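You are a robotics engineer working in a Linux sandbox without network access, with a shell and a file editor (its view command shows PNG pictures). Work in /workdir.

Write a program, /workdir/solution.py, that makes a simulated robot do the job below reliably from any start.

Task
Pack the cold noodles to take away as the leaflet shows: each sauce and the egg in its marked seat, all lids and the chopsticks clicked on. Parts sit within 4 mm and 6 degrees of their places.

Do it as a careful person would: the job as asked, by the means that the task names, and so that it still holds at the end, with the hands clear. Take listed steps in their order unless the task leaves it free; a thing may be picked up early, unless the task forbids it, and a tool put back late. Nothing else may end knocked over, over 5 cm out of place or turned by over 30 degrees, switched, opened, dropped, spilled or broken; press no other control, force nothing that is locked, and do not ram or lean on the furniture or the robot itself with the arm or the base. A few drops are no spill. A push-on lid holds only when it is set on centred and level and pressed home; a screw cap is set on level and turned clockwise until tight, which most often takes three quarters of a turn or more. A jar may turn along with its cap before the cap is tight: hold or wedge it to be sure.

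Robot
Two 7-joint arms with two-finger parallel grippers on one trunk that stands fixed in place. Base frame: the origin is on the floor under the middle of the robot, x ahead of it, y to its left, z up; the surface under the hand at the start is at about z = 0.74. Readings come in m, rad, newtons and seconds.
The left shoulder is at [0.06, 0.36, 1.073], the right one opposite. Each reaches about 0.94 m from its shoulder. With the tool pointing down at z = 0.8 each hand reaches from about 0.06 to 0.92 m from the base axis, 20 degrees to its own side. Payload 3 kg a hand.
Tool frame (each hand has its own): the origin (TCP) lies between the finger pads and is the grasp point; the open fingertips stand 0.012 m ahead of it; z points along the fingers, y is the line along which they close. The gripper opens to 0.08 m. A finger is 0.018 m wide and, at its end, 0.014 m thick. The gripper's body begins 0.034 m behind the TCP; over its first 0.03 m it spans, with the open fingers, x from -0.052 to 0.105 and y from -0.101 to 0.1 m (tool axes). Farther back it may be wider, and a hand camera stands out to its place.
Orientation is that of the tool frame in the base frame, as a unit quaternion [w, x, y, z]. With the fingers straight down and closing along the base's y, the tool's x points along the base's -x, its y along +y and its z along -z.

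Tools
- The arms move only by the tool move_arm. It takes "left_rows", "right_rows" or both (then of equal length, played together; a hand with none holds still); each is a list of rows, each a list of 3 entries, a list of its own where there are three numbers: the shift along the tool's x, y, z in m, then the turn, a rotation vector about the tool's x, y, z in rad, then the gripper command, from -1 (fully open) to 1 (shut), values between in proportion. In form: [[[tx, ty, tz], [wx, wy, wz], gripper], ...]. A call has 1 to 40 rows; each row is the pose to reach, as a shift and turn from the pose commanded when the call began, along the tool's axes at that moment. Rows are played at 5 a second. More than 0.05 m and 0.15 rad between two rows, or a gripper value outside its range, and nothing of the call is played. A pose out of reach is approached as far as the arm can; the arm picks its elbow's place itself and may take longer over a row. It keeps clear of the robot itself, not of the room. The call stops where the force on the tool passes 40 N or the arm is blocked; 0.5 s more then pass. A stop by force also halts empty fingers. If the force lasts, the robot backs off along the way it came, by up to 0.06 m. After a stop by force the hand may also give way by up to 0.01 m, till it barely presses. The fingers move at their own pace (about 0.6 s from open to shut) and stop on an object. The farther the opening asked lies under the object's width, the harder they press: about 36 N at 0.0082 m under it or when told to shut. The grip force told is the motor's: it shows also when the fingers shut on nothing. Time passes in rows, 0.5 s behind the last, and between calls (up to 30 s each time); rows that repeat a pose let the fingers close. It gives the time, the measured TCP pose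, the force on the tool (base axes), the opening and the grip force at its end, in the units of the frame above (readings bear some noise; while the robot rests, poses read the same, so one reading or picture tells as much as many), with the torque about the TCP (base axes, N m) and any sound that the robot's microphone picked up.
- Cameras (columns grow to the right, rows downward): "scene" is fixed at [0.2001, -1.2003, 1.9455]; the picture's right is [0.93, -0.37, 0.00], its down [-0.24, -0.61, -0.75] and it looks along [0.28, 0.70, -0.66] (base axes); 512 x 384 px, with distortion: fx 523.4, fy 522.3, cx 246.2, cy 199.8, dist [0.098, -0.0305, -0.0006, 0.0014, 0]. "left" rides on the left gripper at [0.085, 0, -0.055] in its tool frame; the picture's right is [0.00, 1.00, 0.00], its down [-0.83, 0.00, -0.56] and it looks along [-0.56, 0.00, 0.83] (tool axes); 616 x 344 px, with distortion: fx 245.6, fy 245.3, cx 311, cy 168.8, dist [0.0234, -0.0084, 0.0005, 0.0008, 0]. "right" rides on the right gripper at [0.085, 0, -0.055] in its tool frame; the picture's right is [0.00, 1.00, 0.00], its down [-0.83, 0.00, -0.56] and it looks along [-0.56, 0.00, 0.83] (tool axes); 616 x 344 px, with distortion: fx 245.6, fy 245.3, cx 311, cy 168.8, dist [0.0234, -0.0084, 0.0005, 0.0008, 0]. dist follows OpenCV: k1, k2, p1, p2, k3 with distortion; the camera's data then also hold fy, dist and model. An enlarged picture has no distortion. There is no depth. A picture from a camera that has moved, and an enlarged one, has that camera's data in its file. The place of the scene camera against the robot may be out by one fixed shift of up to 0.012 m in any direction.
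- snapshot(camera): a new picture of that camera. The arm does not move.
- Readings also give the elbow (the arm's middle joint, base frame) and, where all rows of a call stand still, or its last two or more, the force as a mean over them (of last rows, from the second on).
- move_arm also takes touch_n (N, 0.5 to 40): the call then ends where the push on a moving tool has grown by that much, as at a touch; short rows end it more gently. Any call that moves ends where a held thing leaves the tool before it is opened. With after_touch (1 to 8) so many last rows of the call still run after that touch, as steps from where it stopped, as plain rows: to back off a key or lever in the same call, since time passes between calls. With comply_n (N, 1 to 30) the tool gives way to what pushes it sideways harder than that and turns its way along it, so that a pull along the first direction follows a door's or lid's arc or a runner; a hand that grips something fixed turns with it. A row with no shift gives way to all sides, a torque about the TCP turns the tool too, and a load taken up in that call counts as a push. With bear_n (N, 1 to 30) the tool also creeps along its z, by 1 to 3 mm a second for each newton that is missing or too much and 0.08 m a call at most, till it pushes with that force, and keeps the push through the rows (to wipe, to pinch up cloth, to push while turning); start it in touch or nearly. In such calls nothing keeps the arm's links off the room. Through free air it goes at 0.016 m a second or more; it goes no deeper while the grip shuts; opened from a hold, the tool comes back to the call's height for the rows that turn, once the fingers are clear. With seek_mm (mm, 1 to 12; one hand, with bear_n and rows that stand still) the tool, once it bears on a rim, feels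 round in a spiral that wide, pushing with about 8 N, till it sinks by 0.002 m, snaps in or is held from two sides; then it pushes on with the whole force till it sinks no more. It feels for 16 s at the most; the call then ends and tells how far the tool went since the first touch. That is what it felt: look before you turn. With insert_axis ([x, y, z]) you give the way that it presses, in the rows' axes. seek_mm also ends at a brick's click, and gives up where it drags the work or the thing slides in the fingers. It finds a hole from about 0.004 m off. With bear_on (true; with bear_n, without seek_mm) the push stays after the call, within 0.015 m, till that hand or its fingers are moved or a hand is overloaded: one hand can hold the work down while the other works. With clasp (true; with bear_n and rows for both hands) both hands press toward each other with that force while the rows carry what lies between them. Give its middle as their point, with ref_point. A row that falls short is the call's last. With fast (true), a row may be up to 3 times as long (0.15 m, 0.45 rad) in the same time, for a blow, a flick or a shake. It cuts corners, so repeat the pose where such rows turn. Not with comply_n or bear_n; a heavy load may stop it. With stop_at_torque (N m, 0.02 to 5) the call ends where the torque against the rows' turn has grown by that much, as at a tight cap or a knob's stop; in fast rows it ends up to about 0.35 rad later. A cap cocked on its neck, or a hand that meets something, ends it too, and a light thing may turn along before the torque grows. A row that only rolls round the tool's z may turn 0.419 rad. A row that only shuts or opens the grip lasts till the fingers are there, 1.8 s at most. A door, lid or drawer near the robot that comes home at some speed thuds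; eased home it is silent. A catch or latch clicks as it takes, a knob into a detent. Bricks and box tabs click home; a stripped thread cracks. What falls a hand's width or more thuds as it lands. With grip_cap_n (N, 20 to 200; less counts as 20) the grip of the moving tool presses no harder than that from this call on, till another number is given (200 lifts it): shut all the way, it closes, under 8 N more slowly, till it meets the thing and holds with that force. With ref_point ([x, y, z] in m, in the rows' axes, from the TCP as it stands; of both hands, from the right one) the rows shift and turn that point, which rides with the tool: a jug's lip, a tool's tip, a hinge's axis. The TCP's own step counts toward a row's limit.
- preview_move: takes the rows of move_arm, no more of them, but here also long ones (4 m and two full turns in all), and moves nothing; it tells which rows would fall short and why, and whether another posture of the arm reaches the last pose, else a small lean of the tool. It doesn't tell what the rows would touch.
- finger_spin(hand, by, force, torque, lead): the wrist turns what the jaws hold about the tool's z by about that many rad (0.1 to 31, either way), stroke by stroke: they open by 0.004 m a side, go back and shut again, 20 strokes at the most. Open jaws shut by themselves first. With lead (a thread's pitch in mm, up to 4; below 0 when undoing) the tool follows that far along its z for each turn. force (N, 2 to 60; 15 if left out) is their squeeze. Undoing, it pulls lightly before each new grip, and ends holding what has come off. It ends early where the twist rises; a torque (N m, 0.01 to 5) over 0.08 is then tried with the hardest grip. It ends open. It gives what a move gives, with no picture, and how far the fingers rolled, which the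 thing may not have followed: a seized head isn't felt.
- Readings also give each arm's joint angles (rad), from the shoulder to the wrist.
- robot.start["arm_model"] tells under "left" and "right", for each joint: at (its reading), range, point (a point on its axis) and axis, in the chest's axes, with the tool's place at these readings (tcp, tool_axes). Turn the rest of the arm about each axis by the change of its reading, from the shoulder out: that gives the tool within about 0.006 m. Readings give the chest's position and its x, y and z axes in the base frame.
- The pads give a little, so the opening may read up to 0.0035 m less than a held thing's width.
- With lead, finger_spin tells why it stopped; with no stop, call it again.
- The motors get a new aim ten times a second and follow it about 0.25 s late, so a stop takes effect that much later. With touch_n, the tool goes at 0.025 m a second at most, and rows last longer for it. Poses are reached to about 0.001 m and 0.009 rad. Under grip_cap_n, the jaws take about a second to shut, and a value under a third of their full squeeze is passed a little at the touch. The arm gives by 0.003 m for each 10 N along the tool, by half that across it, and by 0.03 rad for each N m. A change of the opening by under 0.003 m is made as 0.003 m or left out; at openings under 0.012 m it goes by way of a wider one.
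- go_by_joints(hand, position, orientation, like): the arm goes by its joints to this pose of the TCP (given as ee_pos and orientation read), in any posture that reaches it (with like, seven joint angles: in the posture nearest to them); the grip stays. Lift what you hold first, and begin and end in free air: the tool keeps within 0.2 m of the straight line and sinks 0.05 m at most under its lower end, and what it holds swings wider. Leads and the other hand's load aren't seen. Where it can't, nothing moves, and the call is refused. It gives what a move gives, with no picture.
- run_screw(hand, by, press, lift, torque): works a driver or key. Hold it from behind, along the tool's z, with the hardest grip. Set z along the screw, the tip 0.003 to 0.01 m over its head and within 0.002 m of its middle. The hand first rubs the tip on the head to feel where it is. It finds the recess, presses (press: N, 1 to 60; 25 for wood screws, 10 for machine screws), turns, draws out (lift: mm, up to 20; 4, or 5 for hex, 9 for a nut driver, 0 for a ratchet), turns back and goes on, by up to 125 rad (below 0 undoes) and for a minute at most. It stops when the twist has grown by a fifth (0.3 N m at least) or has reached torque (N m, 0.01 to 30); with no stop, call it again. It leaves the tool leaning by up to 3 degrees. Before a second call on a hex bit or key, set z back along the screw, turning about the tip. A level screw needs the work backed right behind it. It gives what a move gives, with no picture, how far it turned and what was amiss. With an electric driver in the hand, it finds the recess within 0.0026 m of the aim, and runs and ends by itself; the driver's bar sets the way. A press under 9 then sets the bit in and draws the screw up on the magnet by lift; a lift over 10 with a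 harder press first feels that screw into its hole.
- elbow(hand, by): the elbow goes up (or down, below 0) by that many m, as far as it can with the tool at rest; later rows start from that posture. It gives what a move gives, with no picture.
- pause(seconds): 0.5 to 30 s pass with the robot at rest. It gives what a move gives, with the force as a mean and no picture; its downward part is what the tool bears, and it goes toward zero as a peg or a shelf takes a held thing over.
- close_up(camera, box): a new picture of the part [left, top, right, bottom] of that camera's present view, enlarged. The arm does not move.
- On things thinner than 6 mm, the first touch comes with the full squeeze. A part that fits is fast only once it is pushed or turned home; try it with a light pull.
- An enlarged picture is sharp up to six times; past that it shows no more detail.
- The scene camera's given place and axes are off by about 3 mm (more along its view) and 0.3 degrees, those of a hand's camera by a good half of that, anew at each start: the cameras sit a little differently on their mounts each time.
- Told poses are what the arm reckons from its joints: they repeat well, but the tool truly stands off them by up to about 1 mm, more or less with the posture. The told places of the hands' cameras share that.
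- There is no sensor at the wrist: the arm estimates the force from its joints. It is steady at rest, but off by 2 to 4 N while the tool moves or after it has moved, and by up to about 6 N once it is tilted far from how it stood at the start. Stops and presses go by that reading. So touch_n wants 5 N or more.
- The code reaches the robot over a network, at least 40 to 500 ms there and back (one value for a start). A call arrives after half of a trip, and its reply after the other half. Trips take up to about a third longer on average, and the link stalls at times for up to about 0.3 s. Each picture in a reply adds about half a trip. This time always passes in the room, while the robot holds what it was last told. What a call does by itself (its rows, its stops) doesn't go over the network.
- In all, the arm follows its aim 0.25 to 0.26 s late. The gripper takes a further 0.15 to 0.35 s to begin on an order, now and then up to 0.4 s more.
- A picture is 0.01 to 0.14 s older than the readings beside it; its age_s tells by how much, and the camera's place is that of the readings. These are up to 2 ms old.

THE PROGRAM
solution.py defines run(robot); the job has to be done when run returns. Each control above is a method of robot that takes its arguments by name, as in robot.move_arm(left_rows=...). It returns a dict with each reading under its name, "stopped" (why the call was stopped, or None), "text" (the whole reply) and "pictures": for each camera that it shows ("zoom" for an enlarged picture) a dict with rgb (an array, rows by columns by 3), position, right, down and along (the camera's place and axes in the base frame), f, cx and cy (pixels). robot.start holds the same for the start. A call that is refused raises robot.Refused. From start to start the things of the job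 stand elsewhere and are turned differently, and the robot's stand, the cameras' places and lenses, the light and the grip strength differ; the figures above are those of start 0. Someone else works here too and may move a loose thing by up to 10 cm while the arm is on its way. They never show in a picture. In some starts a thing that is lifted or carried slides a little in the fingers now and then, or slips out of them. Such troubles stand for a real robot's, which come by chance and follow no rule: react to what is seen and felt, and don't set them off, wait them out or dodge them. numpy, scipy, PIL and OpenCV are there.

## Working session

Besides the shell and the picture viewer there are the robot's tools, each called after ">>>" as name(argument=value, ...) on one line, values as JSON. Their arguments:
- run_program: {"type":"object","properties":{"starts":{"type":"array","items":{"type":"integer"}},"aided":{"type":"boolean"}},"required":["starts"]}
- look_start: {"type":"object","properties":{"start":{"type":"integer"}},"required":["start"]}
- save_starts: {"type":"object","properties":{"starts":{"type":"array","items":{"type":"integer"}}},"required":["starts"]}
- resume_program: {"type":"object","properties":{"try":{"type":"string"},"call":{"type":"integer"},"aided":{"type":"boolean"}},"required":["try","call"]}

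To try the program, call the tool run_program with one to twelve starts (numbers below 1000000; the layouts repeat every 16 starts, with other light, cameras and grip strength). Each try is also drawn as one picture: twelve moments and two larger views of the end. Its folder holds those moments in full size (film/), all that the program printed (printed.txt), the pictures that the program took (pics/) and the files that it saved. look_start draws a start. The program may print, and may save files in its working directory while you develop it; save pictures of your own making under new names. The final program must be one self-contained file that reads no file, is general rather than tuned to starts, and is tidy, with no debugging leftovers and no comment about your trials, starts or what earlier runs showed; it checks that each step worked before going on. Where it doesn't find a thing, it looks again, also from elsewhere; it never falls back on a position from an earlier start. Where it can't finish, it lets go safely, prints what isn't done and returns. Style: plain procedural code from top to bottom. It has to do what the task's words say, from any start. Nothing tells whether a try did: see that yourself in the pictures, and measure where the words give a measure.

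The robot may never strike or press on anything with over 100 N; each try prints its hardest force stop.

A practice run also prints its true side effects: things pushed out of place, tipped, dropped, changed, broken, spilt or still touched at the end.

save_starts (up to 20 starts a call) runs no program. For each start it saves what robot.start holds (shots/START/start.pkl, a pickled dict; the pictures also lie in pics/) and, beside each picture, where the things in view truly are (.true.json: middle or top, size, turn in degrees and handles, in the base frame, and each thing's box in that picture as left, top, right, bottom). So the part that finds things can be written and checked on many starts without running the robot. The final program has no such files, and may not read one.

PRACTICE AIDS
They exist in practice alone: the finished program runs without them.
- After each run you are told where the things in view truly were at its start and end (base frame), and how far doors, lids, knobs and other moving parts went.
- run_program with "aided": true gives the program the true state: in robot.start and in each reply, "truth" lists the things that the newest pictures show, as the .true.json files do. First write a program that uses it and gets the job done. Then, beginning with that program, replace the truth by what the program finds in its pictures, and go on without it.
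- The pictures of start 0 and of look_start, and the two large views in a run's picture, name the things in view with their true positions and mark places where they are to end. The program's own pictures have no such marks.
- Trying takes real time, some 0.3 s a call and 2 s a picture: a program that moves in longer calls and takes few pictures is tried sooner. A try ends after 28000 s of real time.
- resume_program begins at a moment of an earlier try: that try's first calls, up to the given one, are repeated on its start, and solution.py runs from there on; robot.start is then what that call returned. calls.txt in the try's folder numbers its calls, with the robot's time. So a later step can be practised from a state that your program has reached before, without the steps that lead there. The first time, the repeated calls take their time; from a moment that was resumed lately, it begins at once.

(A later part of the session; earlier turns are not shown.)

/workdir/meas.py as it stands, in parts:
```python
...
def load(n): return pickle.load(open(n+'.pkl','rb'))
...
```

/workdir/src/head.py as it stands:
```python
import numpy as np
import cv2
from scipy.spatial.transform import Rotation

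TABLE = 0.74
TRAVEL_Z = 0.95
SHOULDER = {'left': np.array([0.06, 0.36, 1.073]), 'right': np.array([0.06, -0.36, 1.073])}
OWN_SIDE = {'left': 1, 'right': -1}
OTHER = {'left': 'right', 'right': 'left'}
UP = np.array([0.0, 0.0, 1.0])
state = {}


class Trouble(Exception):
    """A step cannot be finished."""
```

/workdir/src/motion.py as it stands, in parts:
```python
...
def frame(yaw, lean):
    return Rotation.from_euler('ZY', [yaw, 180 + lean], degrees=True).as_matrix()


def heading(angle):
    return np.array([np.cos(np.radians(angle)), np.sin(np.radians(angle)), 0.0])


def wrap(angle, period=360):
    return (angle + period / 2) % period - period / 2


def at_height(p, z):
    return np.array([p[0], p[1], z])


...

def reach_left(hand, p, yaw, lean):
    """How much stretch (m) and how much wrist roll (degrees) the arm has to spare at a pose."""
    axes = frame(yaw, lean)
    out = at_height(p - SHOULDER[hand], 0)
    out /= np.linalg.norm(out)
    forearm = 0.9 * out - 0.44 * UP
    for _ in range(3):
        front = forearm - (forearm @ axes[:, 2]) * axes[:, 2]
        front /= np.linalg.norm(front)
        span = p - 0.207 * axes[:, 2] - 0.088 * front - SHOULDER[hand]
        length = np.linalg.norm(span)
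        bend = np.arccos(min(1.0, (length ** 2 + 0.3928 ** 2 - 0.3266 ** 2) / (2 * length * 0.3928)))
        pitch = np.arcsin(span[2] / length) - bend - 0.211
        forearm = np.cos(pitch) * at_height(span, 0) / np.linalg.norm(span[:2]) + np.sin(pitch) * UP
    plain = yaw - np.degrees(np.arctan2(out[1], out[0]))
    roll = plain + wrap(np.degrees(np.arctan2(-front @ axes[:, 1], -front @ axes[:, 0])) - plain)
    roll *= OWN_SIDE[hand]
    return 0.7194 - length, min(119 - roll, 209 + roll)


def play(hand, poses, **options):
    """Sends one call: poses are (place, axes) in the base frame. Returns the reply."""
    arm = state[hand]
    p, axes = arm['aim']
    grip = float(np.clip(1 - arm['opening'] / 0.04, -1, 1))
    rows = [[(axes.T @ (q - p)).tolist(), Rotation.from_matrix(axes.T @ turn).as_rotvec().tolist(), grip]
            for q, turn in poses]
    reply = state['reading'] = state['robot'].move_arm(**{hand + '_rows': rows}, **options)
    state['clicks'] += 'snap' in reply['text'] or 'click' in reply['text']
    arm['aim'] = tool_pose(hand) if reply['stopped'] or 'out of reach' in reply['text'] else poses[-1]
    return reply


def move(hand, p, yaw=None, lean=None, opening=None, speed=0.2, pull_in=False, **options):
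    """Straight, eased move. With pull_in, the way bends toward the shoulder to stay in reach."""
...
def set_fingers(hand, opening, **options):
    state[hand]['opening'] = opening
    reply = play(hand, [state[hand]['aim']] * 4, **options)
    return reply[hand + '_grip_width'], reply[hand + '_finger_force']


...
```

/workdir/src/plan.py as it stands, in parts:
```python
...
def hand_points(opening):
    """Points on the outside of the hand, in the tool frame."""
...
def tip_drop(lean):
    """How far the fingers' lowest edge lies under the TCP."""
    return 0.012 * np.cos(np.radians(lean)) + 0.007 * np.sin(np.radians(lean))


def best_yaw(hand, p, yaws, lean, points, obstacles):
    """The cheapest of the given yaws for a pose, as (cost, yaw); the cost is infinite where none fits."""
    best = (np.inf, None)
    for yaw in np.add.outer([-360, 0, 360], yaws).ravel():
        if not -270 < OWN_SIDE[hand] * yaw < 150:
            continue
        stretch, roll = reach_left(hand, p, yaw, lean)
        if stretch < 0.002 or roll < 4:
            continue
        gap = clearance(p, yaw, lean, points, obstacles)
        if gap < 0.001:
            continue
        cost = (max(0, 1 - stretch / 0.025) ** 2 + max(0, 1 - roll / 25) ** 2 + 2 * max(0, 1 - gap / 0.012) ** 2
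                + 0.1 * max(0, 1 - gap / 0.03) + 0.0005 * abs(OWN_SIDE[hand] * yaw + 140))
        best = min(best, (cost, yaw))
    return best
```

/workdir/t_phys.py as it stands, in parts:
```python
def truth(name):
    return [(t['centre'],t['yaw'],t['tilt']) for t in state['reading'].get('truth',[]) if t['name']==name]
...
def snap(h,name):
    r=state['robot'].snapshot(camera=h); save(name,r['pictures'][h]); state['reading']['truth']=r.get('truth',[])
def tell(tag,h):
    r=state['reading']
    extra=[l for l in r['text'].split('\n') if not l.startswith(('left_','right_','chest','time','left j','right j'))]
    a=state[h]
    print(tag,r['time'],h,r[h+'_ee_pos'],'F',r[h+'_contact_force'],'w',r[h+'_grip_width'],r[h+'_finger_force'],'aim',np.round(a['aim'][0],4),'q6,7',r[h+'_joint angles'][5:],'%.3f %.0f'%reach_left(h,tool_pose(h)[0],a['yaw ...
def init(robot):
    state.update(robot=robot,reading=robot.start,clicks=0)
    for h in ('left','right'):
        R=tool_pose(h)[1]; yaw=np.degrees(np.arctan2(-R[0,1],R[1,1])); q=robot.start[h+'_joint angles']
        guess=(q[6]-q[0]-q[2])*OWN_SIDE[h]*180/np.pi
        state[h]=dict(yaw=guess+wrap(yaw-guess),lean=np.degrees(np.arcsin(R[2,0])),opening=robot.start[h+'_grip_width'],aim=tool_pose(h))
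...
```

```bash
cd /workdir; head -12 runs/010_start0/printed.txt; grep -n heard runs/010_start0/printed.txt; tail -3 runs/009_start0/printed.txt
```

```text
above 114.3 right [0.7901, 0.0743, 0.8524] F [-0.3, -0.6, 0.5] w 0.0 26.3 aim [0.791  0.074  0.8522] q6,7 [0.763, -2.985] 0.021 27 []
press 115.6 right [0.7901, 0.0744, 0.8464] F [0.5, -0.4, 1.0] w 0.0 25.7 aim [0.791  0.074  0.8462] q6,7 [0.757, -2.985] 0.021 27 []
press 118.2 right [0.7902, 0.0743, 0.8453] F [-0.1, -0.5, 0.3] w 0.0 25.6 aim [0.791  0.074  0.8452] q6,7 [0.756, -2.985] 0.020 27 []
press 120.7 right [0.7903, 0.0743, 0.8453] F [0.0, -0.5, 0.3] w 0.0 25.4 aim [0.791  0.074  0.8442] q6,7 [0.756, -2.985] 0.020 27 []
press 123.3 right [0.7904, 0.0743, 0.845] F [0.2, -1.2, 1.6] w 0.0 25.9 aim [0.791  0.074  0.8432] q6,7 [0.756, -2.985] 0.020 27 []
press 125.8 right [0.7903, 0.0744, 0.8449] F [0.1, -1.2, 3.3] w 0.0 25.6 aim [0.791  0.074  0.8422] q6,7 [0.754, -2.985] 0.020 27 []
press 128.4 right [0.7905, 0.0745, 0.8448] F [-0.2, -1.3, 4.5] w 0.0 25.6 aim [0.791  0.074  0.8412] q6,7 [0.754, -2.985] 0.020 27 []
press 130.9 right [0.7904, 0.0745, 0.8446] F [0.7, -0.4, 5.5] w 0.0 25.7 aim [0.791  0.074  0.8402] q6,7 [0.75, -2.985] 0.020 27 []
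press 133.4 right [0.7907, 0.0747, 0.8446] F [-0.5, -1.1, 5.9] w 0.0 25.7 aim [0.791  0.074  0.8392] q6,7 [0.754, -2.985] 0.020 27 []
press 136.0 right [0.791, 0.0746, 0.8446] F [-0.9, -1.3, 9.1] w 0.0 25.5 aim [0.791  0.074  0.8382] q6,7 [0.754, -2.986] 0.020 27 []
press 138.5 right [0.7911, 0.0748, 0.8446] F [-0.2, -0.8, 9.1] w 0.0 25.3 aim [0.791  0.074  0.8372] q6,7 [0.754, -2.986] 0.019 27 []
press 141.1 right [0.7909, 0.0748, 0.8445] F [0.9, 0.2, 9.6] w 0.0 25.6 aim [0.791  0.074  0.8362] q6,7 [0.749, -2.985] 0.020 27 []
[([0.595, -0.081, 0.744], -89.0, 0), ([0.791, 0.074, 0.826], -48.0, 0), ([0.611, -0.277, 0.744], -118.0, 0)] [([0.791, 0.074, 0.811], -89.0, 0)]
press 116.2 right [0.7917, 0.0753, 0.8445] F [0.5, -1.1, 9.4] w 0.0 25.7 aim [0.791  0.075  0.8367] q6,7 [0.757, -2.983] 0.018 27 []
[([0.595, -0.081, 0.744], -89.0, 0), ([0.791, 0.074, 0.826], -48.0, 0), ([0.611, -0.277, 0.744], -118.0, 0)] [([0.791, 0.074, 0.811], -89.0, 0)]
```

```bash
cd /workdir; python3 - <<'E'
s=open('t_phys.py').read()
s=s.replace("""def init(robot):
""","""class Spy:
    def __init__(s,r): s.r=r; s.start=r.start; s.Refused=r.Refused
    def __getattr__(s,n):
        f=getattr(s.r,n)
        def g(**k):
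            r=f(**k)
            for l in r['text'].split('\\n'):
                if 'heard' in l or 'out of reach' in l or 'stopped' in l or 'left the' in l: print('   >>',n,r.get('time'),l[:220])
            return r
        return g
def init(robot):
    robot=Spy(robot)
""")
open('t_phys.py','w').write(s)
E
cat > t1.py <<'E'
def run(robot):
    init(robot); robot=state['robot']
    h='right'; lean=20
    state[h]['yaw']=212; state[h]['opening']=0.049
    top=np.array([0.791,0.074,0.8305+tip_drop(lean)])
    robot.pause(seconds=3)
    set_fingers(h,0.058); tell('open',h)
    robot.pause(seconds=3)
    move(h,top+0.03*UP); tell('up',h)
    for k in range(4): robot.pause(seconds=2)
    set_fingers(h,0); tell('shut',h); move(h,top+0.008*UP); tell('above',h)
    for k in list(range(0,12,3))+list(range(12,-4,-4)):
        move(h,top-0.001*k*UP,speed=0.015); tell('press',h)
    move(h,top+0.03*UP); tell('up',h)
    for k in range(4): robot.pause(seconds=2)
E
cat src/head.py src/motion.py src/plan.py t_phys.py t1.py > solution.py
```

```text
(no output)
```

>>> resume_program(try="runs/009_start0", call=74, aided=true)

```text
start 0: the program ran to its end; ended at 152 s after 23 calls; force stops 0; side effects: none; picture: runs/011_start0/film.png
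truly, at the start (base frame, m): takeaway bowl middle [0.752, 0.051, 0.771], turned -103.0 degrees; sauce insert middle [0.695, 0.259, 0.748], turned -88.0 degrees; chilli oil cup middle [0.787, -0.208, 0.755], turned -102.0 degrees; vinegar cup middle [0.694, -0.293, 0.755], turned -62.0 degrees; sesame paste cup middle [0.729, -0.102, 0.755], turned -100.0 degrees; tea egg middle [0.804, -0.086, 0.771], turned -90.0 degrees; cup lid middle [0.595, -0.081, 0.744], turned -89.0 degrees; cup lid middle [0.59, -0.163, 0.744], turned -81.0 degrees; cup lid middle [0.611, -0.277, 0.744], turned -118.0 degrees; dome lid middle [0.872, 0.302, 0.775], turned -85.0 degrees; chopstick pack middle [0.593, 0.057, 0.757], turned -105.0 degrees; chopstick rest middle [0.592, 0.052, 0.746], turned -105.0 degrees; egg stand middle [0.804, -0.086, 0.747], turned -90.0 degrees
truly, at the end (base frame, m): takeaway bowl middle [0.753, 0.052, 0.771], turned -103.0 degrees; sauce insert middle [0.754, 0.053, 0.8], turned -103.0 degrees; chilli oil cup middle [0.791, 0.075, 0.811], turned -90.0 degrees; vinegar cup middle [0.694, -0.293, 0.755], turned -62.0 degrees; sesame paste cup middle [0.729, -0.102, 0.755], turned -100.0 degrees; tea egg middle [0.804, -0.086, 0.771], turned -90.0 degrees; cup lid middle [0.595, -0.081, 0.744], turned -89.0 degrees; cup lid middle [0.791, 0.075, 0.826], turned -48.0 degrees; cup lid middle [0.611, -0.277, 0.744], turned -118.0 degrees; dome lid middle [0.872, 0.302, 0.775], turned -85.0 degrees; chopstick pack middle [0.593, 0.057, 0.757], turned -105.0 degrees; egg stand middle [0.804, -0.086, 0.747], turned -90.0 degrees; chopstick rest middle [0.592, 0.052, 0.746], turned -105.0 degrees; leaflet middle [1.083, 0.092, 0.873], turned -88.0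 degrees
open 113.2 right [0.7928, 0.0754, 0.8354] F [0.4, -0.5, -0.5] w 0.058 0.1 aim [0.7929 0.0752 0.8365] q6,7 [0.752, -2.986] 0.017 27 []
up 117.7 right [0.7913, 0.0737, 0.8723] F [-0.2, -0.9, 0.0] w 0.058 0.0 aim [0.791  0.074  0.8742] q6,7 [0.782, -2.991] 0.022 27 []
shut 130.6 right [0.7911, 0.0742, 0.8726] F [-0.7, -0.3, 0.3] w 0.0 26.4 aim [0.791  0.074  0.8742] q6,7 [0.782, -2.991] 0.022 27 []
above 131.5 right [0.7908, 0.0741, 0.8511] F [-0.7, -0.5, 0.1] w 0.0 26.3 aim [0.791  0.074  0.8522] q6,7 [0.759, -2.99] 0.021 27 []
press 132.9 right [0.7911, 0.0744, 0.845] F [1.3, 0.0, 2.0] w 0.0 26.3 aim [0.791  0.074  0.8442] q6,7 [0.752, -2.99] 0.020 27 []
press 134.1 right [0.7916, 0.0746, 0.8448] F [0.6, 0.4, 5.6] w 0.0 26.1 aim [0.791  0.074  0.8412] q6,7 [0.749, -2.991] 0.019 27 []
press 135.3 right [0.7914, 0.0745, 0.8446] F [0.9, -0.2, 8.7] w 0.0 26.2 aim [0.791  0.074  0.8382] q6,7 [0.744, -2.988] 0.020 27 []
press 136.5 right [0.7917, 0.0748, 0.8443] F [0.0, -0.6, 12.0] w 0.0 25.8 aim [0.791  0.074  0.8352] q6,7 [0.744, -2.988] 0.019 27 []
press 137.6 right [0.7921, 0.0753, 0.844] F [-1.7, -1.7, 15.9] w 0.0 26.4 aim [0.791  0.074  0.8322] q6,7 [0.745, -2.99] 0.018 27 []
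press 138.8 right [0.7919, 0.0753, 0.8443] F [0.3, -0.6, 10.2] w 0.0 26.3 aim [0.791  0.074  0.8362] q6,7 [0.747, -2.99] 0.019 27 []
press 140.0 right [0.7916, 0.0752, 0.8446] F [1.9, -0.2, 4.4] w 0.0 26.5 aim [0.791  0.074  0.8402] q6,7 [0.749, -2.99] 0.019 27 []
press 141.2 right [0.7915, 0.0748, 0.845] F [1.7, 0.2, 0.9] w 0.0 26.4 aim [0.791  0.074  0.8442] q6,7 [0.752, -2.991] 0.019 27 []
up 142.2 right [0.791, 0.0742, 0.8732] F [-0.5, -0.2, -1.2] w 0.0 26.8 aim [0.791  0.074  0.8742] q6,7 [0.784, -2.991] 0.022 27 []
```

```bash
cd /workdir; cat > t1.py <<'E'
def pull(h,top,lean):
    move(h,top+0.02*UP,opening=0.06); set_fingers(h,0.06); move(h,top-0.007*UP,speed=0.04); set_fingers(h,0.049)
    move(h,top+0.001*UP,speed=0.03); snap(h,'x'); print('PULL',truth('cup lid'),truth('chilli oil cup'))
    move(h,top-0.007*UP,speed=0.03); set_fingers(h,0.06); move(h,top+0.02*UP)
def run(robot):
    init(robot); robot=state['robot']
    h='right'; lean=20
    state[h]['yaw']=212; state[h]['opening']=0.058
    top=np.array([0.791,0.074,0.8305+tip_drop(lean)])
    pull(h,top,lean)
    set_fingers(h,0); tell('shut',h); move(h,top+0.008*UP); tell('above',h)
    move(h,top-0.0075*UP,speed=0.015); tell('press',h)
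    move(h,top+0.03*UP); tell('up',h)
    pull(h,top,lean)
    set_fingers(h,0); tell('shut',h); move(h,top+0.008*UP); tell('above',h)
    move(h,top-0.016*UP,speed=0.015); tell('press',h)
    move(h,top+0.03*UP); tell('up',h)
    pull(h,top,lean)
E
cat src/head.py src/motion.py src/plan.py t_phys.py t1.py > solution.py
```

```text
(no output)
```

>>> resume_program(try="runs/009_start0", call=77, aided=true)

```text
start 0: the program ran to its end; ended at 157 s after 35 calls; force stops 0; side effects: none; picture: runs/012_start0/film.png
truly, at the start (base frame, m): takeaway bowl middle [0.752, 0.051, 0.771], turned -103.0 degrees; sauce insert middle [0.695, 0.259, 0.748], turned -88.0 degrees; chilli oil cup middle [0.787, -0.208, 0.755], turned -102.0 degrees; vinegar cup middle [0.694, -0.293, 0.755], turned -62.0 degrees; sesame paste cup middle [0.729, -0.102, 0.755], turned -100.0 degrees; tea egg middle [0.804, -0.086, 0.771], turned -90.0 degrees; cup lid middle [0.595, -0.081, 0.744], turned -89.0 degrees; cup lid middle [0.59, -0.163, 0.744], turned -81.0 degrees; cup lid middle [0.611, -0.277, 0.744], turned -118.0 degrees; dome lid middle [0.872, 0.302, 0.775], turned -85.0 degrees; chopstick pack middle [0.593, 0.057, 0.757], turned -105.0 degrees; chopstick rest middle [0.592, 0.052, 0.746], turned -105.0 degrees; egg stand middle [0.804, -0.086, 0.747], turned -90.0 degrees
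truly, at the end (base frame, m): takeaway bowl middle [0.753, 0.052, 0.771], turned -103.0 degrees; sauce insert middle [0.754, 0.053, 0.8], turned -103.0 degrees; chilli oil cup middle [0.791, 0.075, 0.811], turned -89.0 degrees; vinegar cup middle [0.694, -0.293, 0.755], turned -62.0 degrees; sesame paste cup middle [0.729, -0.102, 0.755], turned -100.0 degrees; tea egg middle [0.804, -0.086, 0.771], turned -90.0 degrees; cup lid middle [0.595, -0.081, 0.744], turned -89.0 degrees; cup lid middle [0.791, 0.075, 0.826], turned -48.0 degrees; cup lid middle [0.611, -0.277, 0.744], turned -118.0 degrees; dome lid middle [0.872, 0.302, 0.775], turned -85.0 degrees; chopstick pack middle [0.593, 0.057, 0.757], turned -105.0 degrees; egg stand middle [0.804, -0.086, 0.747], turned -90.0 degrees; chopstick rest middle [0.592, 0.052, 0.746], turned -105.0 degrees; leaflet middle [1.083, 0.092, 0.873], turned -88.0 degrees
PULL [([0.595, -0.081, 0.744], -89.0, 0), ([0.791, 0.074, 0.834], -48.0, 0), ([0.611, -0.277, 0.744], -118.0, 0)] [([0.791, 0.075, 0.811], -89.0, 0)]
shut 124.5 right [0.7906, 0.074, 0.8646] F [1.8, 0.8, -0.7] w 0.0 25.1 aim [0.791  0.074  0.8642] q6,7 [0.777, -2.986] 0.022 27 []
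above 125.5 right [0.7904, 0.0739, 0.853] F [-1.7, 0.2, -2.3] w 0.0 24.8 aim [0.791  0.074  0.8522] q6,7 [0.764, -2.986] 0.021 27 []
press 127.5 right [0.7913, 0.0745, 0.8447] F [-2.6, -0.7, 8.4] w 0.0 25.1 aim [0.791  0.074  0.8367] q6,7 [0.752, -2.988] 0.019 27 []
   >> move_arm 128.5 heard: snap
up 128.5 right [0.7906, 0.0741, 0.8742] F [-1.3, -0.9, -2.4] w 0.0 25.1 aim [0.791  0.074  0.8742] q6,7 [0.789, -2.988] 0.022 27 ['heard: snap']
PULL [([0.595, -0.081, 0.744], -89.0, 0), ([0.791, 0.074, 0.833], -48.0, 0), ([0.611, -0.277, 0.744], -118.0, 0)] [([0.791, 0.074, 0.819], -89.0, 0)]
shut 141.5 right [0.7907, 0.074, 0.8648] F [-0.8, -0.7, -2.8] w 0.0 28.1 aim [0.791  0.074  0.8642] q6,7 [0.78, -2.988] 0.022 27 []
above 142.5 right [0.791, 0.0741, 0.8526] F [0.8, 0.9, -0.4] w 0.0 28.1 aim [0.791  0.074  0.8522] q6,7 [0.768, -2.988] 0.020 27 []
press 145.1 right [0.7915, 0.0752, 0.8444] F [-6.9, -3.2, 19.2] w 0.0 27.9 aim [0.791  0.074  0.8282] q6,7 [0.75, -2.986] 0.019 27 []
up 146.2 right [0.7905, 0.0739, 0.8752] F [0.1, 1.1, -0.2] w 0.0 27.6 aim [0.791  0.074  0.8742] q6,7 [0.789, -2.986] 0.022 27 []
PULL [([0.595, -0.081, 0.744], -89.0, 0), ([0.791, 0.074, 0.834], -48.0, 0), ([0.611, -0.277, 0.744], -118.0, 0)] [([0.791, 0.074, 0.819], -89.0, 0)]
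```

```bash
cd /workdir; tail -6 runs/011_start0/calls.txt; cat > t1.py <<'E'
def pull(h,top,lean):
    move(h,top+0.02*UP,opening=0.06); set_fingers(h,0.06); move(h,top-0.007*UP,speed=0.04); set_fingers(h,0.049)
    move(h,top+0.001*UP,speed=0.03); snap(h,'x'); print('PULL',truth('cup lid'),truth('chilli oil cup'))
    move(h,top-0.007*UP,speed=0.03); set_fingers(h,0.06); move(h,top+0.02*UP)
def run(robot):
    init(robot); robot=state['robot']
    h='right'; lean=20
    state[h]['yaw']=212; state[h]['opening']=0.0
    top=np.array([0.791,0.074,0.8305+tip_drop(lean)])
    pull(h,top,lean)
    set_fingers(h,0); move(h,top+0.008*UP)
    for k in range(0,28,2):
        move(h,top-0.001*k*UP,speed=0.015); tell('press',h)
    move(h,top+0.03*UP); tell('up',h)
    pull(h,top,lean)
E
cat src/head.py src/motion.py src/plan.py t_phys.py t1.py > solution.py
```

```text
92 141.2 s move_arm
93 142.2 s move_arm
94 144.7 s pause
95 147.3 s pause
96 149.8 s pause
97 152.4 s pause
```

>>> resume_program(try="runs/011_start0", call=97, aided=true)

```text
start 0: the program ran to its end; ended at 193 s after 35 calls; force stops 0; side effects: none; picture: runs/013_start0/film.png
truly, at the start (base frame, m): takeaway bowl middle [0.752, 0.051, 0.771], turned -103.0 degrees; sauce insert middle [0.695, 0.259, 0.748], turned -88.0 degrees; chilli oil cup middle [0.787, -0.208, 0.755], turned -102.0 degrees; vinegar cup middle [0.694, -0.293, 0.755], turned -62.0 degrees; sesame paste cup middle [0.729, -0.102, 0.755], turned -100.0 degrees; tea egg middle [0.804, -0.086, 0.771], turned -90.0 degrees; cup lid middle [0.595, -0.081, 0.744], turned -89.0 degrees; cup lid middle [0.59, -0.163, 0.744], turned -81.0 degrees; cup lid middle [0.611, -0.277, 0.744], turned -118.0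 degrees; dome lid middle [0.872, 0.302, 0.775], turned -85.0 degrees; chopstick pack middle [0.593, 0.057, 0.757], turned -105.0 degrees; chopstick rest middle [0.592, 0.052, 0.746], turned -105.0 degrees; egg stand middle [0.804, -0.086, 0.747], turned -90.0 degrees
truly, at the end (base frame, m): takeaway bowl middle [0.753, 0.052, 0.771], turned -103.0 degrees; sauce insert middle [0.755, 0.053, 0.8], turned -103.0 degrees; chilli oil cup middle [0.79, 0.074, 0.811], turned -90.0 degrees; vinegar cup middle [0.694, -0.293, 0.755], turned -62.0 degrees; sesame paste cup middle [0.729, -0.102, 0.755], turned -100.0 degrees; tea egg middle [0.804, -0.086, 0.771], turned -90.0 degrees; cup lid middle [0.595, -0.081, 0.744], turned -89.0 degrees; cup lid middle [0.79, 0.074, 0.824], turned -47.0 degrees; cup lid middle [0.611, -0.277, 0.744], turned -118.0 degrees; dome lid middle [0.872, 0.302, 0.775], turned -85.0 degrees; chopstick pack middle [0.593, 0.057, 0.757], turned -105.0 degrees; egg stand middle [0.804, -0.086, 0.747], turned -90.0 degrees; chopstick rest middle [0.592, 0.052, 0.746], turned -105.0 degrees; leaflet middle [1.083, 0.092, 0.873], turned -88.0 degrees
PULL [([0.595, -0.081, 0.744], -89.0, 0), ([0.791, 0.075, 0.833], -48.0, 0), ([0.611, -0.277, 0.744], -118.0, 0)] [([0.791, 0.075, 0.811], -90.0, 0)]
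press 168.2 right [0.791, 0.0742, 0.8452] F [1.2, 0.7, 0.1] w 0.0 27.7 aim [0.791  0.074  0.8442] q6,7 [0.754, -2.981] 0.019 27 []
press 169.2 right [0.7912, 0.0744, 0.845] F [0.8, 0.1, 3.2] w 0.0 27.5 aim [0.791  0.074  0.8422] q6,7 [0.754, -2.981] 0.019 27 []
press 170.2 right [0.7914, 0.0743, 0.8448] F [1.5, 0.1, 5.5] w 0.0 27.8 aim [0.791  0.074  0.8402] q6,7 [0.75, -2.981] 0.019 27 []
press 171.2 right [0.7914, 0.0743, 0.8446] F [1.7, 0.5, 10.2] w 0.0 27.7 aim [0.791  0.074  0.8382] q6,7 [0.747, -2.979] 0.019 27 []
press 172.2 right [0.7915, 0.0745, 0.8445] F [1.5, -0.9, 11.1] w 0.0 27.5 aim [0.791  0.074  0.8362] q6,7 [0.747, -2.979] 0.019 27 []
press 173.1 right [0.7916, 0.0746, 0.8444] F [1.3, -0.9, 13.4] w 0.0 27.4 aim [0.791  0.074  0.8342] q6,7 [0.745, -2.979] 0.019 27 []
press 174.1 right [0.7924, 0.0749, 0.8443] F [0.4, -1.5, 16.2] w 0.0 27.4 aim [0.791  0.074  0.8322] q6,7 [0.745, -2.981] 0.018 27 []
   >> move_arm 175.2 heard: snap
press 175.2 right [0.7918, 0.0749, 0.8432] F [-2.1, -2.1, 18.2] w 0.0 27.6 aim [0.791  0.074  0.8302] q6,7 [0.744, -2.981] 0.018 27 ['heard: snap']
press 176.2 right [0.792, 0.0753, 0.8432] F [-3.1, -2.8, 20.9] w 0.0 27.2 aim [0.791  0.074  0.8282] q6,7 [0.745, -2.981] 0.018 27 []
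press 177.1 right [0.7919, 0.0753, 0.8431] F [-2.4, -1.9, 22.8] w 0.0 27.5 aim [0.791  0.074  0.8262] q6,7 [0.74, -2.979] 0.018 27 []
press 178.1 right [0.792, 0.0753, 0.8431] F [-3.5, -2.4, 25.6] w 0.0 27.0 aim [0.791  0.074  0.8242] q6,7 [0.738, -2.979] 0.018 27 []
press 179.1 right [0.7924, 0.0757, 0.8431] F [-4.6, -3.1, 28.4] w 0.0 27.2 aim [0.791  0.074  0.8222] q6,7 [0.74, -2.981] 0.017 27 []
press 180.1 right [0.7927, 0.0759, 0.8431] F [-6.5, -3.8, 31.6] w 0.0 27.1 aim [0.791  0.074  0.8202] q6,7 [0.74, -2.981] 0.017 27 []
press 181.0 right [0.7931, 0.076, 0.8432] F [-7.6, -4.0, 33.7] w 0.0 28.2 aim [0.791  0.074  0.8182] q6,7 [0.742, -2.983] 0.017 27 []
up 182.2 right [0.7909, 0.0741, 0.8737] F [-2.0, 0.9, -0.2] w 0.0 27.5 aim [0.791  0.074  0.8742] q6,7 [0.785, -2.981] 0.022 27 []
PULL [([0.595, -0.081, 0.744], -89.0, 0), ([0.79, 0.074, 0.832], -47.0, 0), ([0.611, -0.277, 0.744], -118.0, 0)] [([0.79, 0.074, 0.819], -90.0, 0)]
```

```bash
cd /workdir; python3 - <<'E'
s=open('src/motion.py').read()
old=s[s.index('def reach_left('):s.index('def play(')]
new='''def reach_left(hand, p, yaw, lean):
    """What the arm has to spare at a pose: stretch (m), wrist roll and wrist bend (degrees)."""
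    axes = frame(yaw, lean)
    out = at_height(p - SHOULDER[hand], 0)
    out /= np.linalg.norm(out)
    front = out
    for _ in range(3):
        span = p - 0.207 * axes[:, 2] - 0.088 * front - SHOULDER[hand]
        length = np.linalg.norm(span)
        elbow = np.arccos(min(1.0, (length ** 2 + 0.3928 ** 2 - 0.3266 ** 2) / (2 * length * 0.3928)))
        pitch = np.arcsin(span[2] / length) - elbow - 0.211
        forearm = np.cos(pitch) * at_height(span, 0) / np.linalg.norm(span[:2]) + np.sin(pitch) * UP
        front = forearm - (forearm @ axes[:, 2]) * axes[:, 2]
        bend = np.degrees(np.arcsin(min(1.0, np.linalg.norm(front))))
        front /= np.linalg.norm(front)
    plain = yaw - np.degrees(np.arctan2(out[1], out[0]))
    extra = wrap(np.degrees(np.arctan2(-front @ axes[:, 1], -front @ axes[:, 0])) - plain)
    roll = OWN_SIDE[hand] * (plain + extra)
    return 0.7194 - length, min(119 - roll, 209 + roll), bend if abs(extra) < 70 else 0.0


'''
open('src/motion.py','w').write(s.replace(old,new))
s=open('src/plan.py').read()
s=s.replace("stretch, roll = reach_left","stretch, roll, bend = reach_left").replace("roll < 4:","roll < 4 or bend < 12:")
s=s.replace("+ 0.1 * max(0, 1 - gap / 0.03)","+ max(0, 1 - bend / 25) ** 2 + 0.1 * max(0, 1 - gap / 0.03)")
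open('src/plan.py','w').write(s)
E
cat > t_plan.py <<'E'
import json,pickle,time
exec(open('src/head.py').read()+open('src/motion.py').read()+open('src/plan.py').read())
for a in [('right',[0.787,-0.2077,0.8117],200,20,0.347,-3.072),('right',[0.5895,-0.1636,0.7957],180,20,0.066,-1.929),('right',[0.7877, 0.0732, 0.8405],212,20,.723,-2.962),('left',[0.6949,0.259,0.7999],-133,15,.517,-1.634),('left',[0.7688, 0.1226, 0.8909],77,15,1.073,1.347),('left',[0.8577, 0.3009, 0.8134],-175,15,.656,-2.787)]:
    print(np.round(reach_left(a[0],np.array(a[1]),a[2],a[3]),3),'true',np.round([min(np.degrees(a[5]+3.648),np.degrees(2.077-a[5])),np.degrees(a[4])],1))
def layout(s):
    T={}
    for c in ['scene','left','right']:
        for t in json.load(open(f'shots/{s}/pics/000_{c}.true.json'))['things']: T[(t['name'],tuple(t['centre']))]=t
    W={};n=0
    for t in T.values():
        k={'takeaway bowl':'bowl','sauce insert':'insert','chilli oil cup':'chilli','vinegar cup':'vinegar','sesame paste cup':'sesame','tea egg':'egg','dome lid':'dome','chopstick pack':'pack','cup lid':'lid'}.get(t['name'])
        if k=='lid': k+=str(n); n+=1
        if k: W[k]=(at_height(t['centre'],t['foot_top_z'][0]),t['yaw'])
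    return W
SZ={'bowl':(.076,.062),'insert':(.072,.016),'chi':(.0235,.03),'vin':(.0235,.03),'ses':(.0235,.03),'lid':(.0262,.009),'egg':(.021,.054),'dome':(.078,.07)}
def obst(W,skip):
    o=[]
    for k,(p,y) in W.items():
        if k in skip: continue
        if k=='pack': o+=[(*(p+t*heading(y))[:2],.012,p[2]+.01) for t in np.linspace(-.085,.085,9)]
        else:
            r,h=SZ.get(k) or SZ[k[:3]]; o.append((p[0],p[1],r,p[2]+h))
    return np.array(o)
def plan(W,k,goal,tips,op,rel,skip=()):
    res=[]
    for h in ('right','left'):
        for lean in (5,10,15,20,25,30,35,40,45):
            up=(tips+tip_drop(lean))*UP
            b=best_yaw(h,goal+up,np.arange(-180,180,3),lean,hand_points(rel),obst(W,[k,*skip]))
            if b[1] is None: continue
            a=best_yaw(h,W[k][0]+up,np.arange(-180,180,10),lean,hand_points(op),obst(W,[k]))
            if a[1] is None: continue
            res.append((round(a[0]+b[0]+((lean-20)/40)**2,2),h[0],lean,int(a[1]),int(b[1])))
    return min(res) if res else None
if __name__=='__main__':
  for s in range(16):
    W=layout(s); b,y=W['bowl']; W['insert']=(b+0.052*UP,y); out=[]
    seat={k:b+0.056*UP+0.042*heading(y+a) for k,a in dict(vinegar=45,chilli=135,sesame=225,egg=315).items()}
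    for k in ('chilli','vinegar','sesame'):
        out.append(plan(W,k,seat[k],0.018,0.062,0.051)); W[k]=(seat[k],0)
    lids=sorted([k for k in W if k[:3]=='lid'],key=lambda k:-W[k][0][1])
    for l,k in zip(lids,('chilli','vinegar','sesame')):
        out.append(plan(W,l,seat[k]+0.025*UP,0.0015,0.066,0.056,[k])); W[l]=(seat[k]+0.025*UP,0)
    out.append(plan(W,'egg',seat['egg'],0.018,0.058,0.046))
    print(s,*out)
E
time python3 t_plan.py
```

```text
[ 0.121 13.3   18.692] true [33.  19.9]
[  0.288 151.595   0.   ] true [98.5  3.8]
[2.3000e-02 2.7249e+01 3.9191e+01] true [39.3 41.4]
[  0.181 110.653  27.164] true [115.4  29.6]
[ 0.062 35.877 58.586] true [41.8 61.5]
[ 0.052 41.552 36.183] true [49.3 37.6]
0 (np.float64(0.77), 'r', 20, 120, 210) (np.float64(0.73), 'r', 15, 130, 210) (np.float64(0.82), 'r', 10, 50, 168) (np.float64(0.21), 'l', 20, -100, -147) (np.float64(0.06), 'l', 20, -140, -129) (np.float64(0.07), 'r', 20, 120, 147) (np.float64(0.89), 'r', 10, 140, 123)
1 (np.float64(0.88), 'r', 25, 100, 210) (np.float64(0.72), 'r', 15, 140, 207) (np.float64(0.76), 'l', 20, -150, -153) (np.float64(0.21), 'l', 20, -110, -153) (np.float64(0.06), 'l', 20, -140, -135) (np.float64(0.07), 'r', 20, 130, 165) (np.float64(0.94), 'r', 10, 140, 117)
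2 (np.float64(0.75), 'l', 20, -200, -144) (np.float64(0.83), 'r', 20, 50, 213) (np.float64(0.83), 'r', 20, 100, 183) (np.float64(0.19), 'l', 20, -130, -147) (np.float64(0.27), 'l', 30, -160, 99) (np.float64(0.09), 'r', 20, 120, 183) (np.float64(0.83), 'r', 5, 140, 213)
3 (np.float64(1.18), 'r', 30, 140, 210) (np.float64(1.21), 'r', 35, 80, -105) (np.float64(0.73), 'r', 15, 110, 186) (np.float64(0.22), 'l', 25, -130, -138) (np.float64(0.43), 'r', 35, 130, -105) (np.float64(0.08), 'r', 20, 110, 168) None
4 (np.float64(0.76), 'l', 20, -180, -144) (np.float64(1.21), 'r', 35, 110, -105) (np.float64(0.76), 'l', 20, -160, -141) (np.float64(0.23), 'l', 30, -130, -132) (np.float64(0.4), 'r', 35, 130, -105) (np.float64(0.07), 'r', 20, 120, 156) (np.float64(0.77), 'r', 5, 140, 138)
5 (np.float64(0.78), 'l', 20, -210, -141) (np.float64(0.72), 'r', 15, 140, 201) (np.float64(0.73), 'l', 20, -150, -156) (np.float64(0.19), 'l', 25, -120, -156) (np.float64(0.09), 'l', 15, -130, -141) (np.float64(0.07), 'r', 20, 120, 153) (np.float64(0.8), 'r', 5, 140, 114)
6 (np.float64(0.73), 'r', 15, 120, 180) (np.float64(0.69), 'r', 15, 140, 138) (np.float64(0.81), 'r', 15, -70, 141) (np.float64(0.19), 'l', 20, -140, -135) (np.float64(0.07), 'l', 20, -140, -123) (np.float64(0.07), 'r', 20, 120, 153) (np.float64(1.0), 'r', 20, 190, 135)
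7 (np.float64(1.0), 'r', 30, 160, 210) (np.float64(1.12), 'r', 35, 140, -105) (np.float64(0.7), 'l', 15, -150, -141) (np.float64(0.16), 'l', 20, -130, -135) (np.float64(0.32), 'l', 30, -140, 99) (np.float64(0.07), 'r', 20, 130, 162) (np.float64(1.15), 'r', 20, 200, 135)
8 (np.float64(0.84), 'r', 25, 120, 192) (np.float64(0.76), 'r', 15, 110, 213) (np.float64(0.86), 'r', 15, -60, 159) (np.float64(0.19), 'l', 20, -110, -147) (np.float64(0.15), 'l', 20, -160, -135) (np.float64(0.07), 'r', 20, 120, 150) (np.float64(0.83), 'r', 5, 150, 123)
9 (np.float64(1.2), 'r', 35, 110, 204) (np.float64(1.22), 'r', 40, 130, -108) (np.float64(0.69), 'l', 15, -140, -141) (np.float64(0.2), 'l', 20, -120, -129) (np.float64(0.19), 'l', 25, -140, 93) (np.float64(0.08), 'r', 20, 120, 171) (np.float64(0.89), 'r', 15, 130, 141)
10 (np.float64(0.73), 'l', 15, -210, -141) (np.float64(1.17), 'r', 35, 90, -105) (np.float64(0.88), 'r', 20, -90, 165) (np.float64(0.2), 'l', 20, -130, -135) (np.float64(0.24), 'l', 25, -140, 93) (np.float64(0.08), 'r', 20, 110, 165) (np.float64(0.85), 'r', 5, 140, 135)
11 (np.float64(0.77), 'l', 20, -190, -141) (np.float64(1.0), 'r', 30, 140, 156) (np.float64(0.69), 'l', 15, -140, -141) (np.float64(0.2), 'l', 20, -130, -123) (np.float64(0.18), 'l', 20, -120, 87) (np.float64(0.08), 'r', 20, 120, 165) (np.float64(0.79), 'r', 5, 140, 147)
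12 (np.float64(1.38), 'r', 35, -110, 213) (np.float64(0.94), 'l', 30, -220, -135) (np.float64(0.71), 'l', 15, -180, -141) (np.float64(0.2), 'l', 20, -120, -135) (np.float64(0.19), 'l', 25, -140, 90) (np.float64(0.09), 'r', 20, 120, 186) (np.float64(1.08), 'r', 5, 140, 225)
13 (np.float64(0.92), 'r', 30, 140, 207) (np.float64(1.13), 'r', 35, 130, -105) (np.float64(0.72), 'l', 20, -160, -141) (np.float64(0.22), 'l', 25, -130, -135) (np.float64(0.36), 'r', 35, 130, -102) (np.float64(0.07), 'r', 20, 120, 156) (np.float64(1.0), 'r', 5, 130, 135)
14 (np.float64(0.78), 'r', 20, 140, 183) (np.float64(0.71), 'r', 20, 140, 156) (np.float64(0.69), 'l', 15, -150, -141) (np.float64(0.21), 'l', 20, -110, -120) (np.float64(0.2), 'l', 20, -150, 78) (np.float64(0.08), 'r', 20, 120, 168) (np.float64(0.82), 'r', 5, 140, 150)
15 (np.float64(0.89), 'l', 25, -220, -141) (np.float64(1.11), 'r', 35, 110, -99) (np.float64(0.78), 'r', 15, 100, 174) (np.float64(0.16), 'l', 20, -100, -138) (np.float64(0.21), 'l', 25, -140, 93) (np.float64(0.07), 'r', 20, 130, 162) (np.float64(0.76), 'r', 5, 150, 132)
real	0m36.165s
user	0m36.165s
sys	0m0.092s
```

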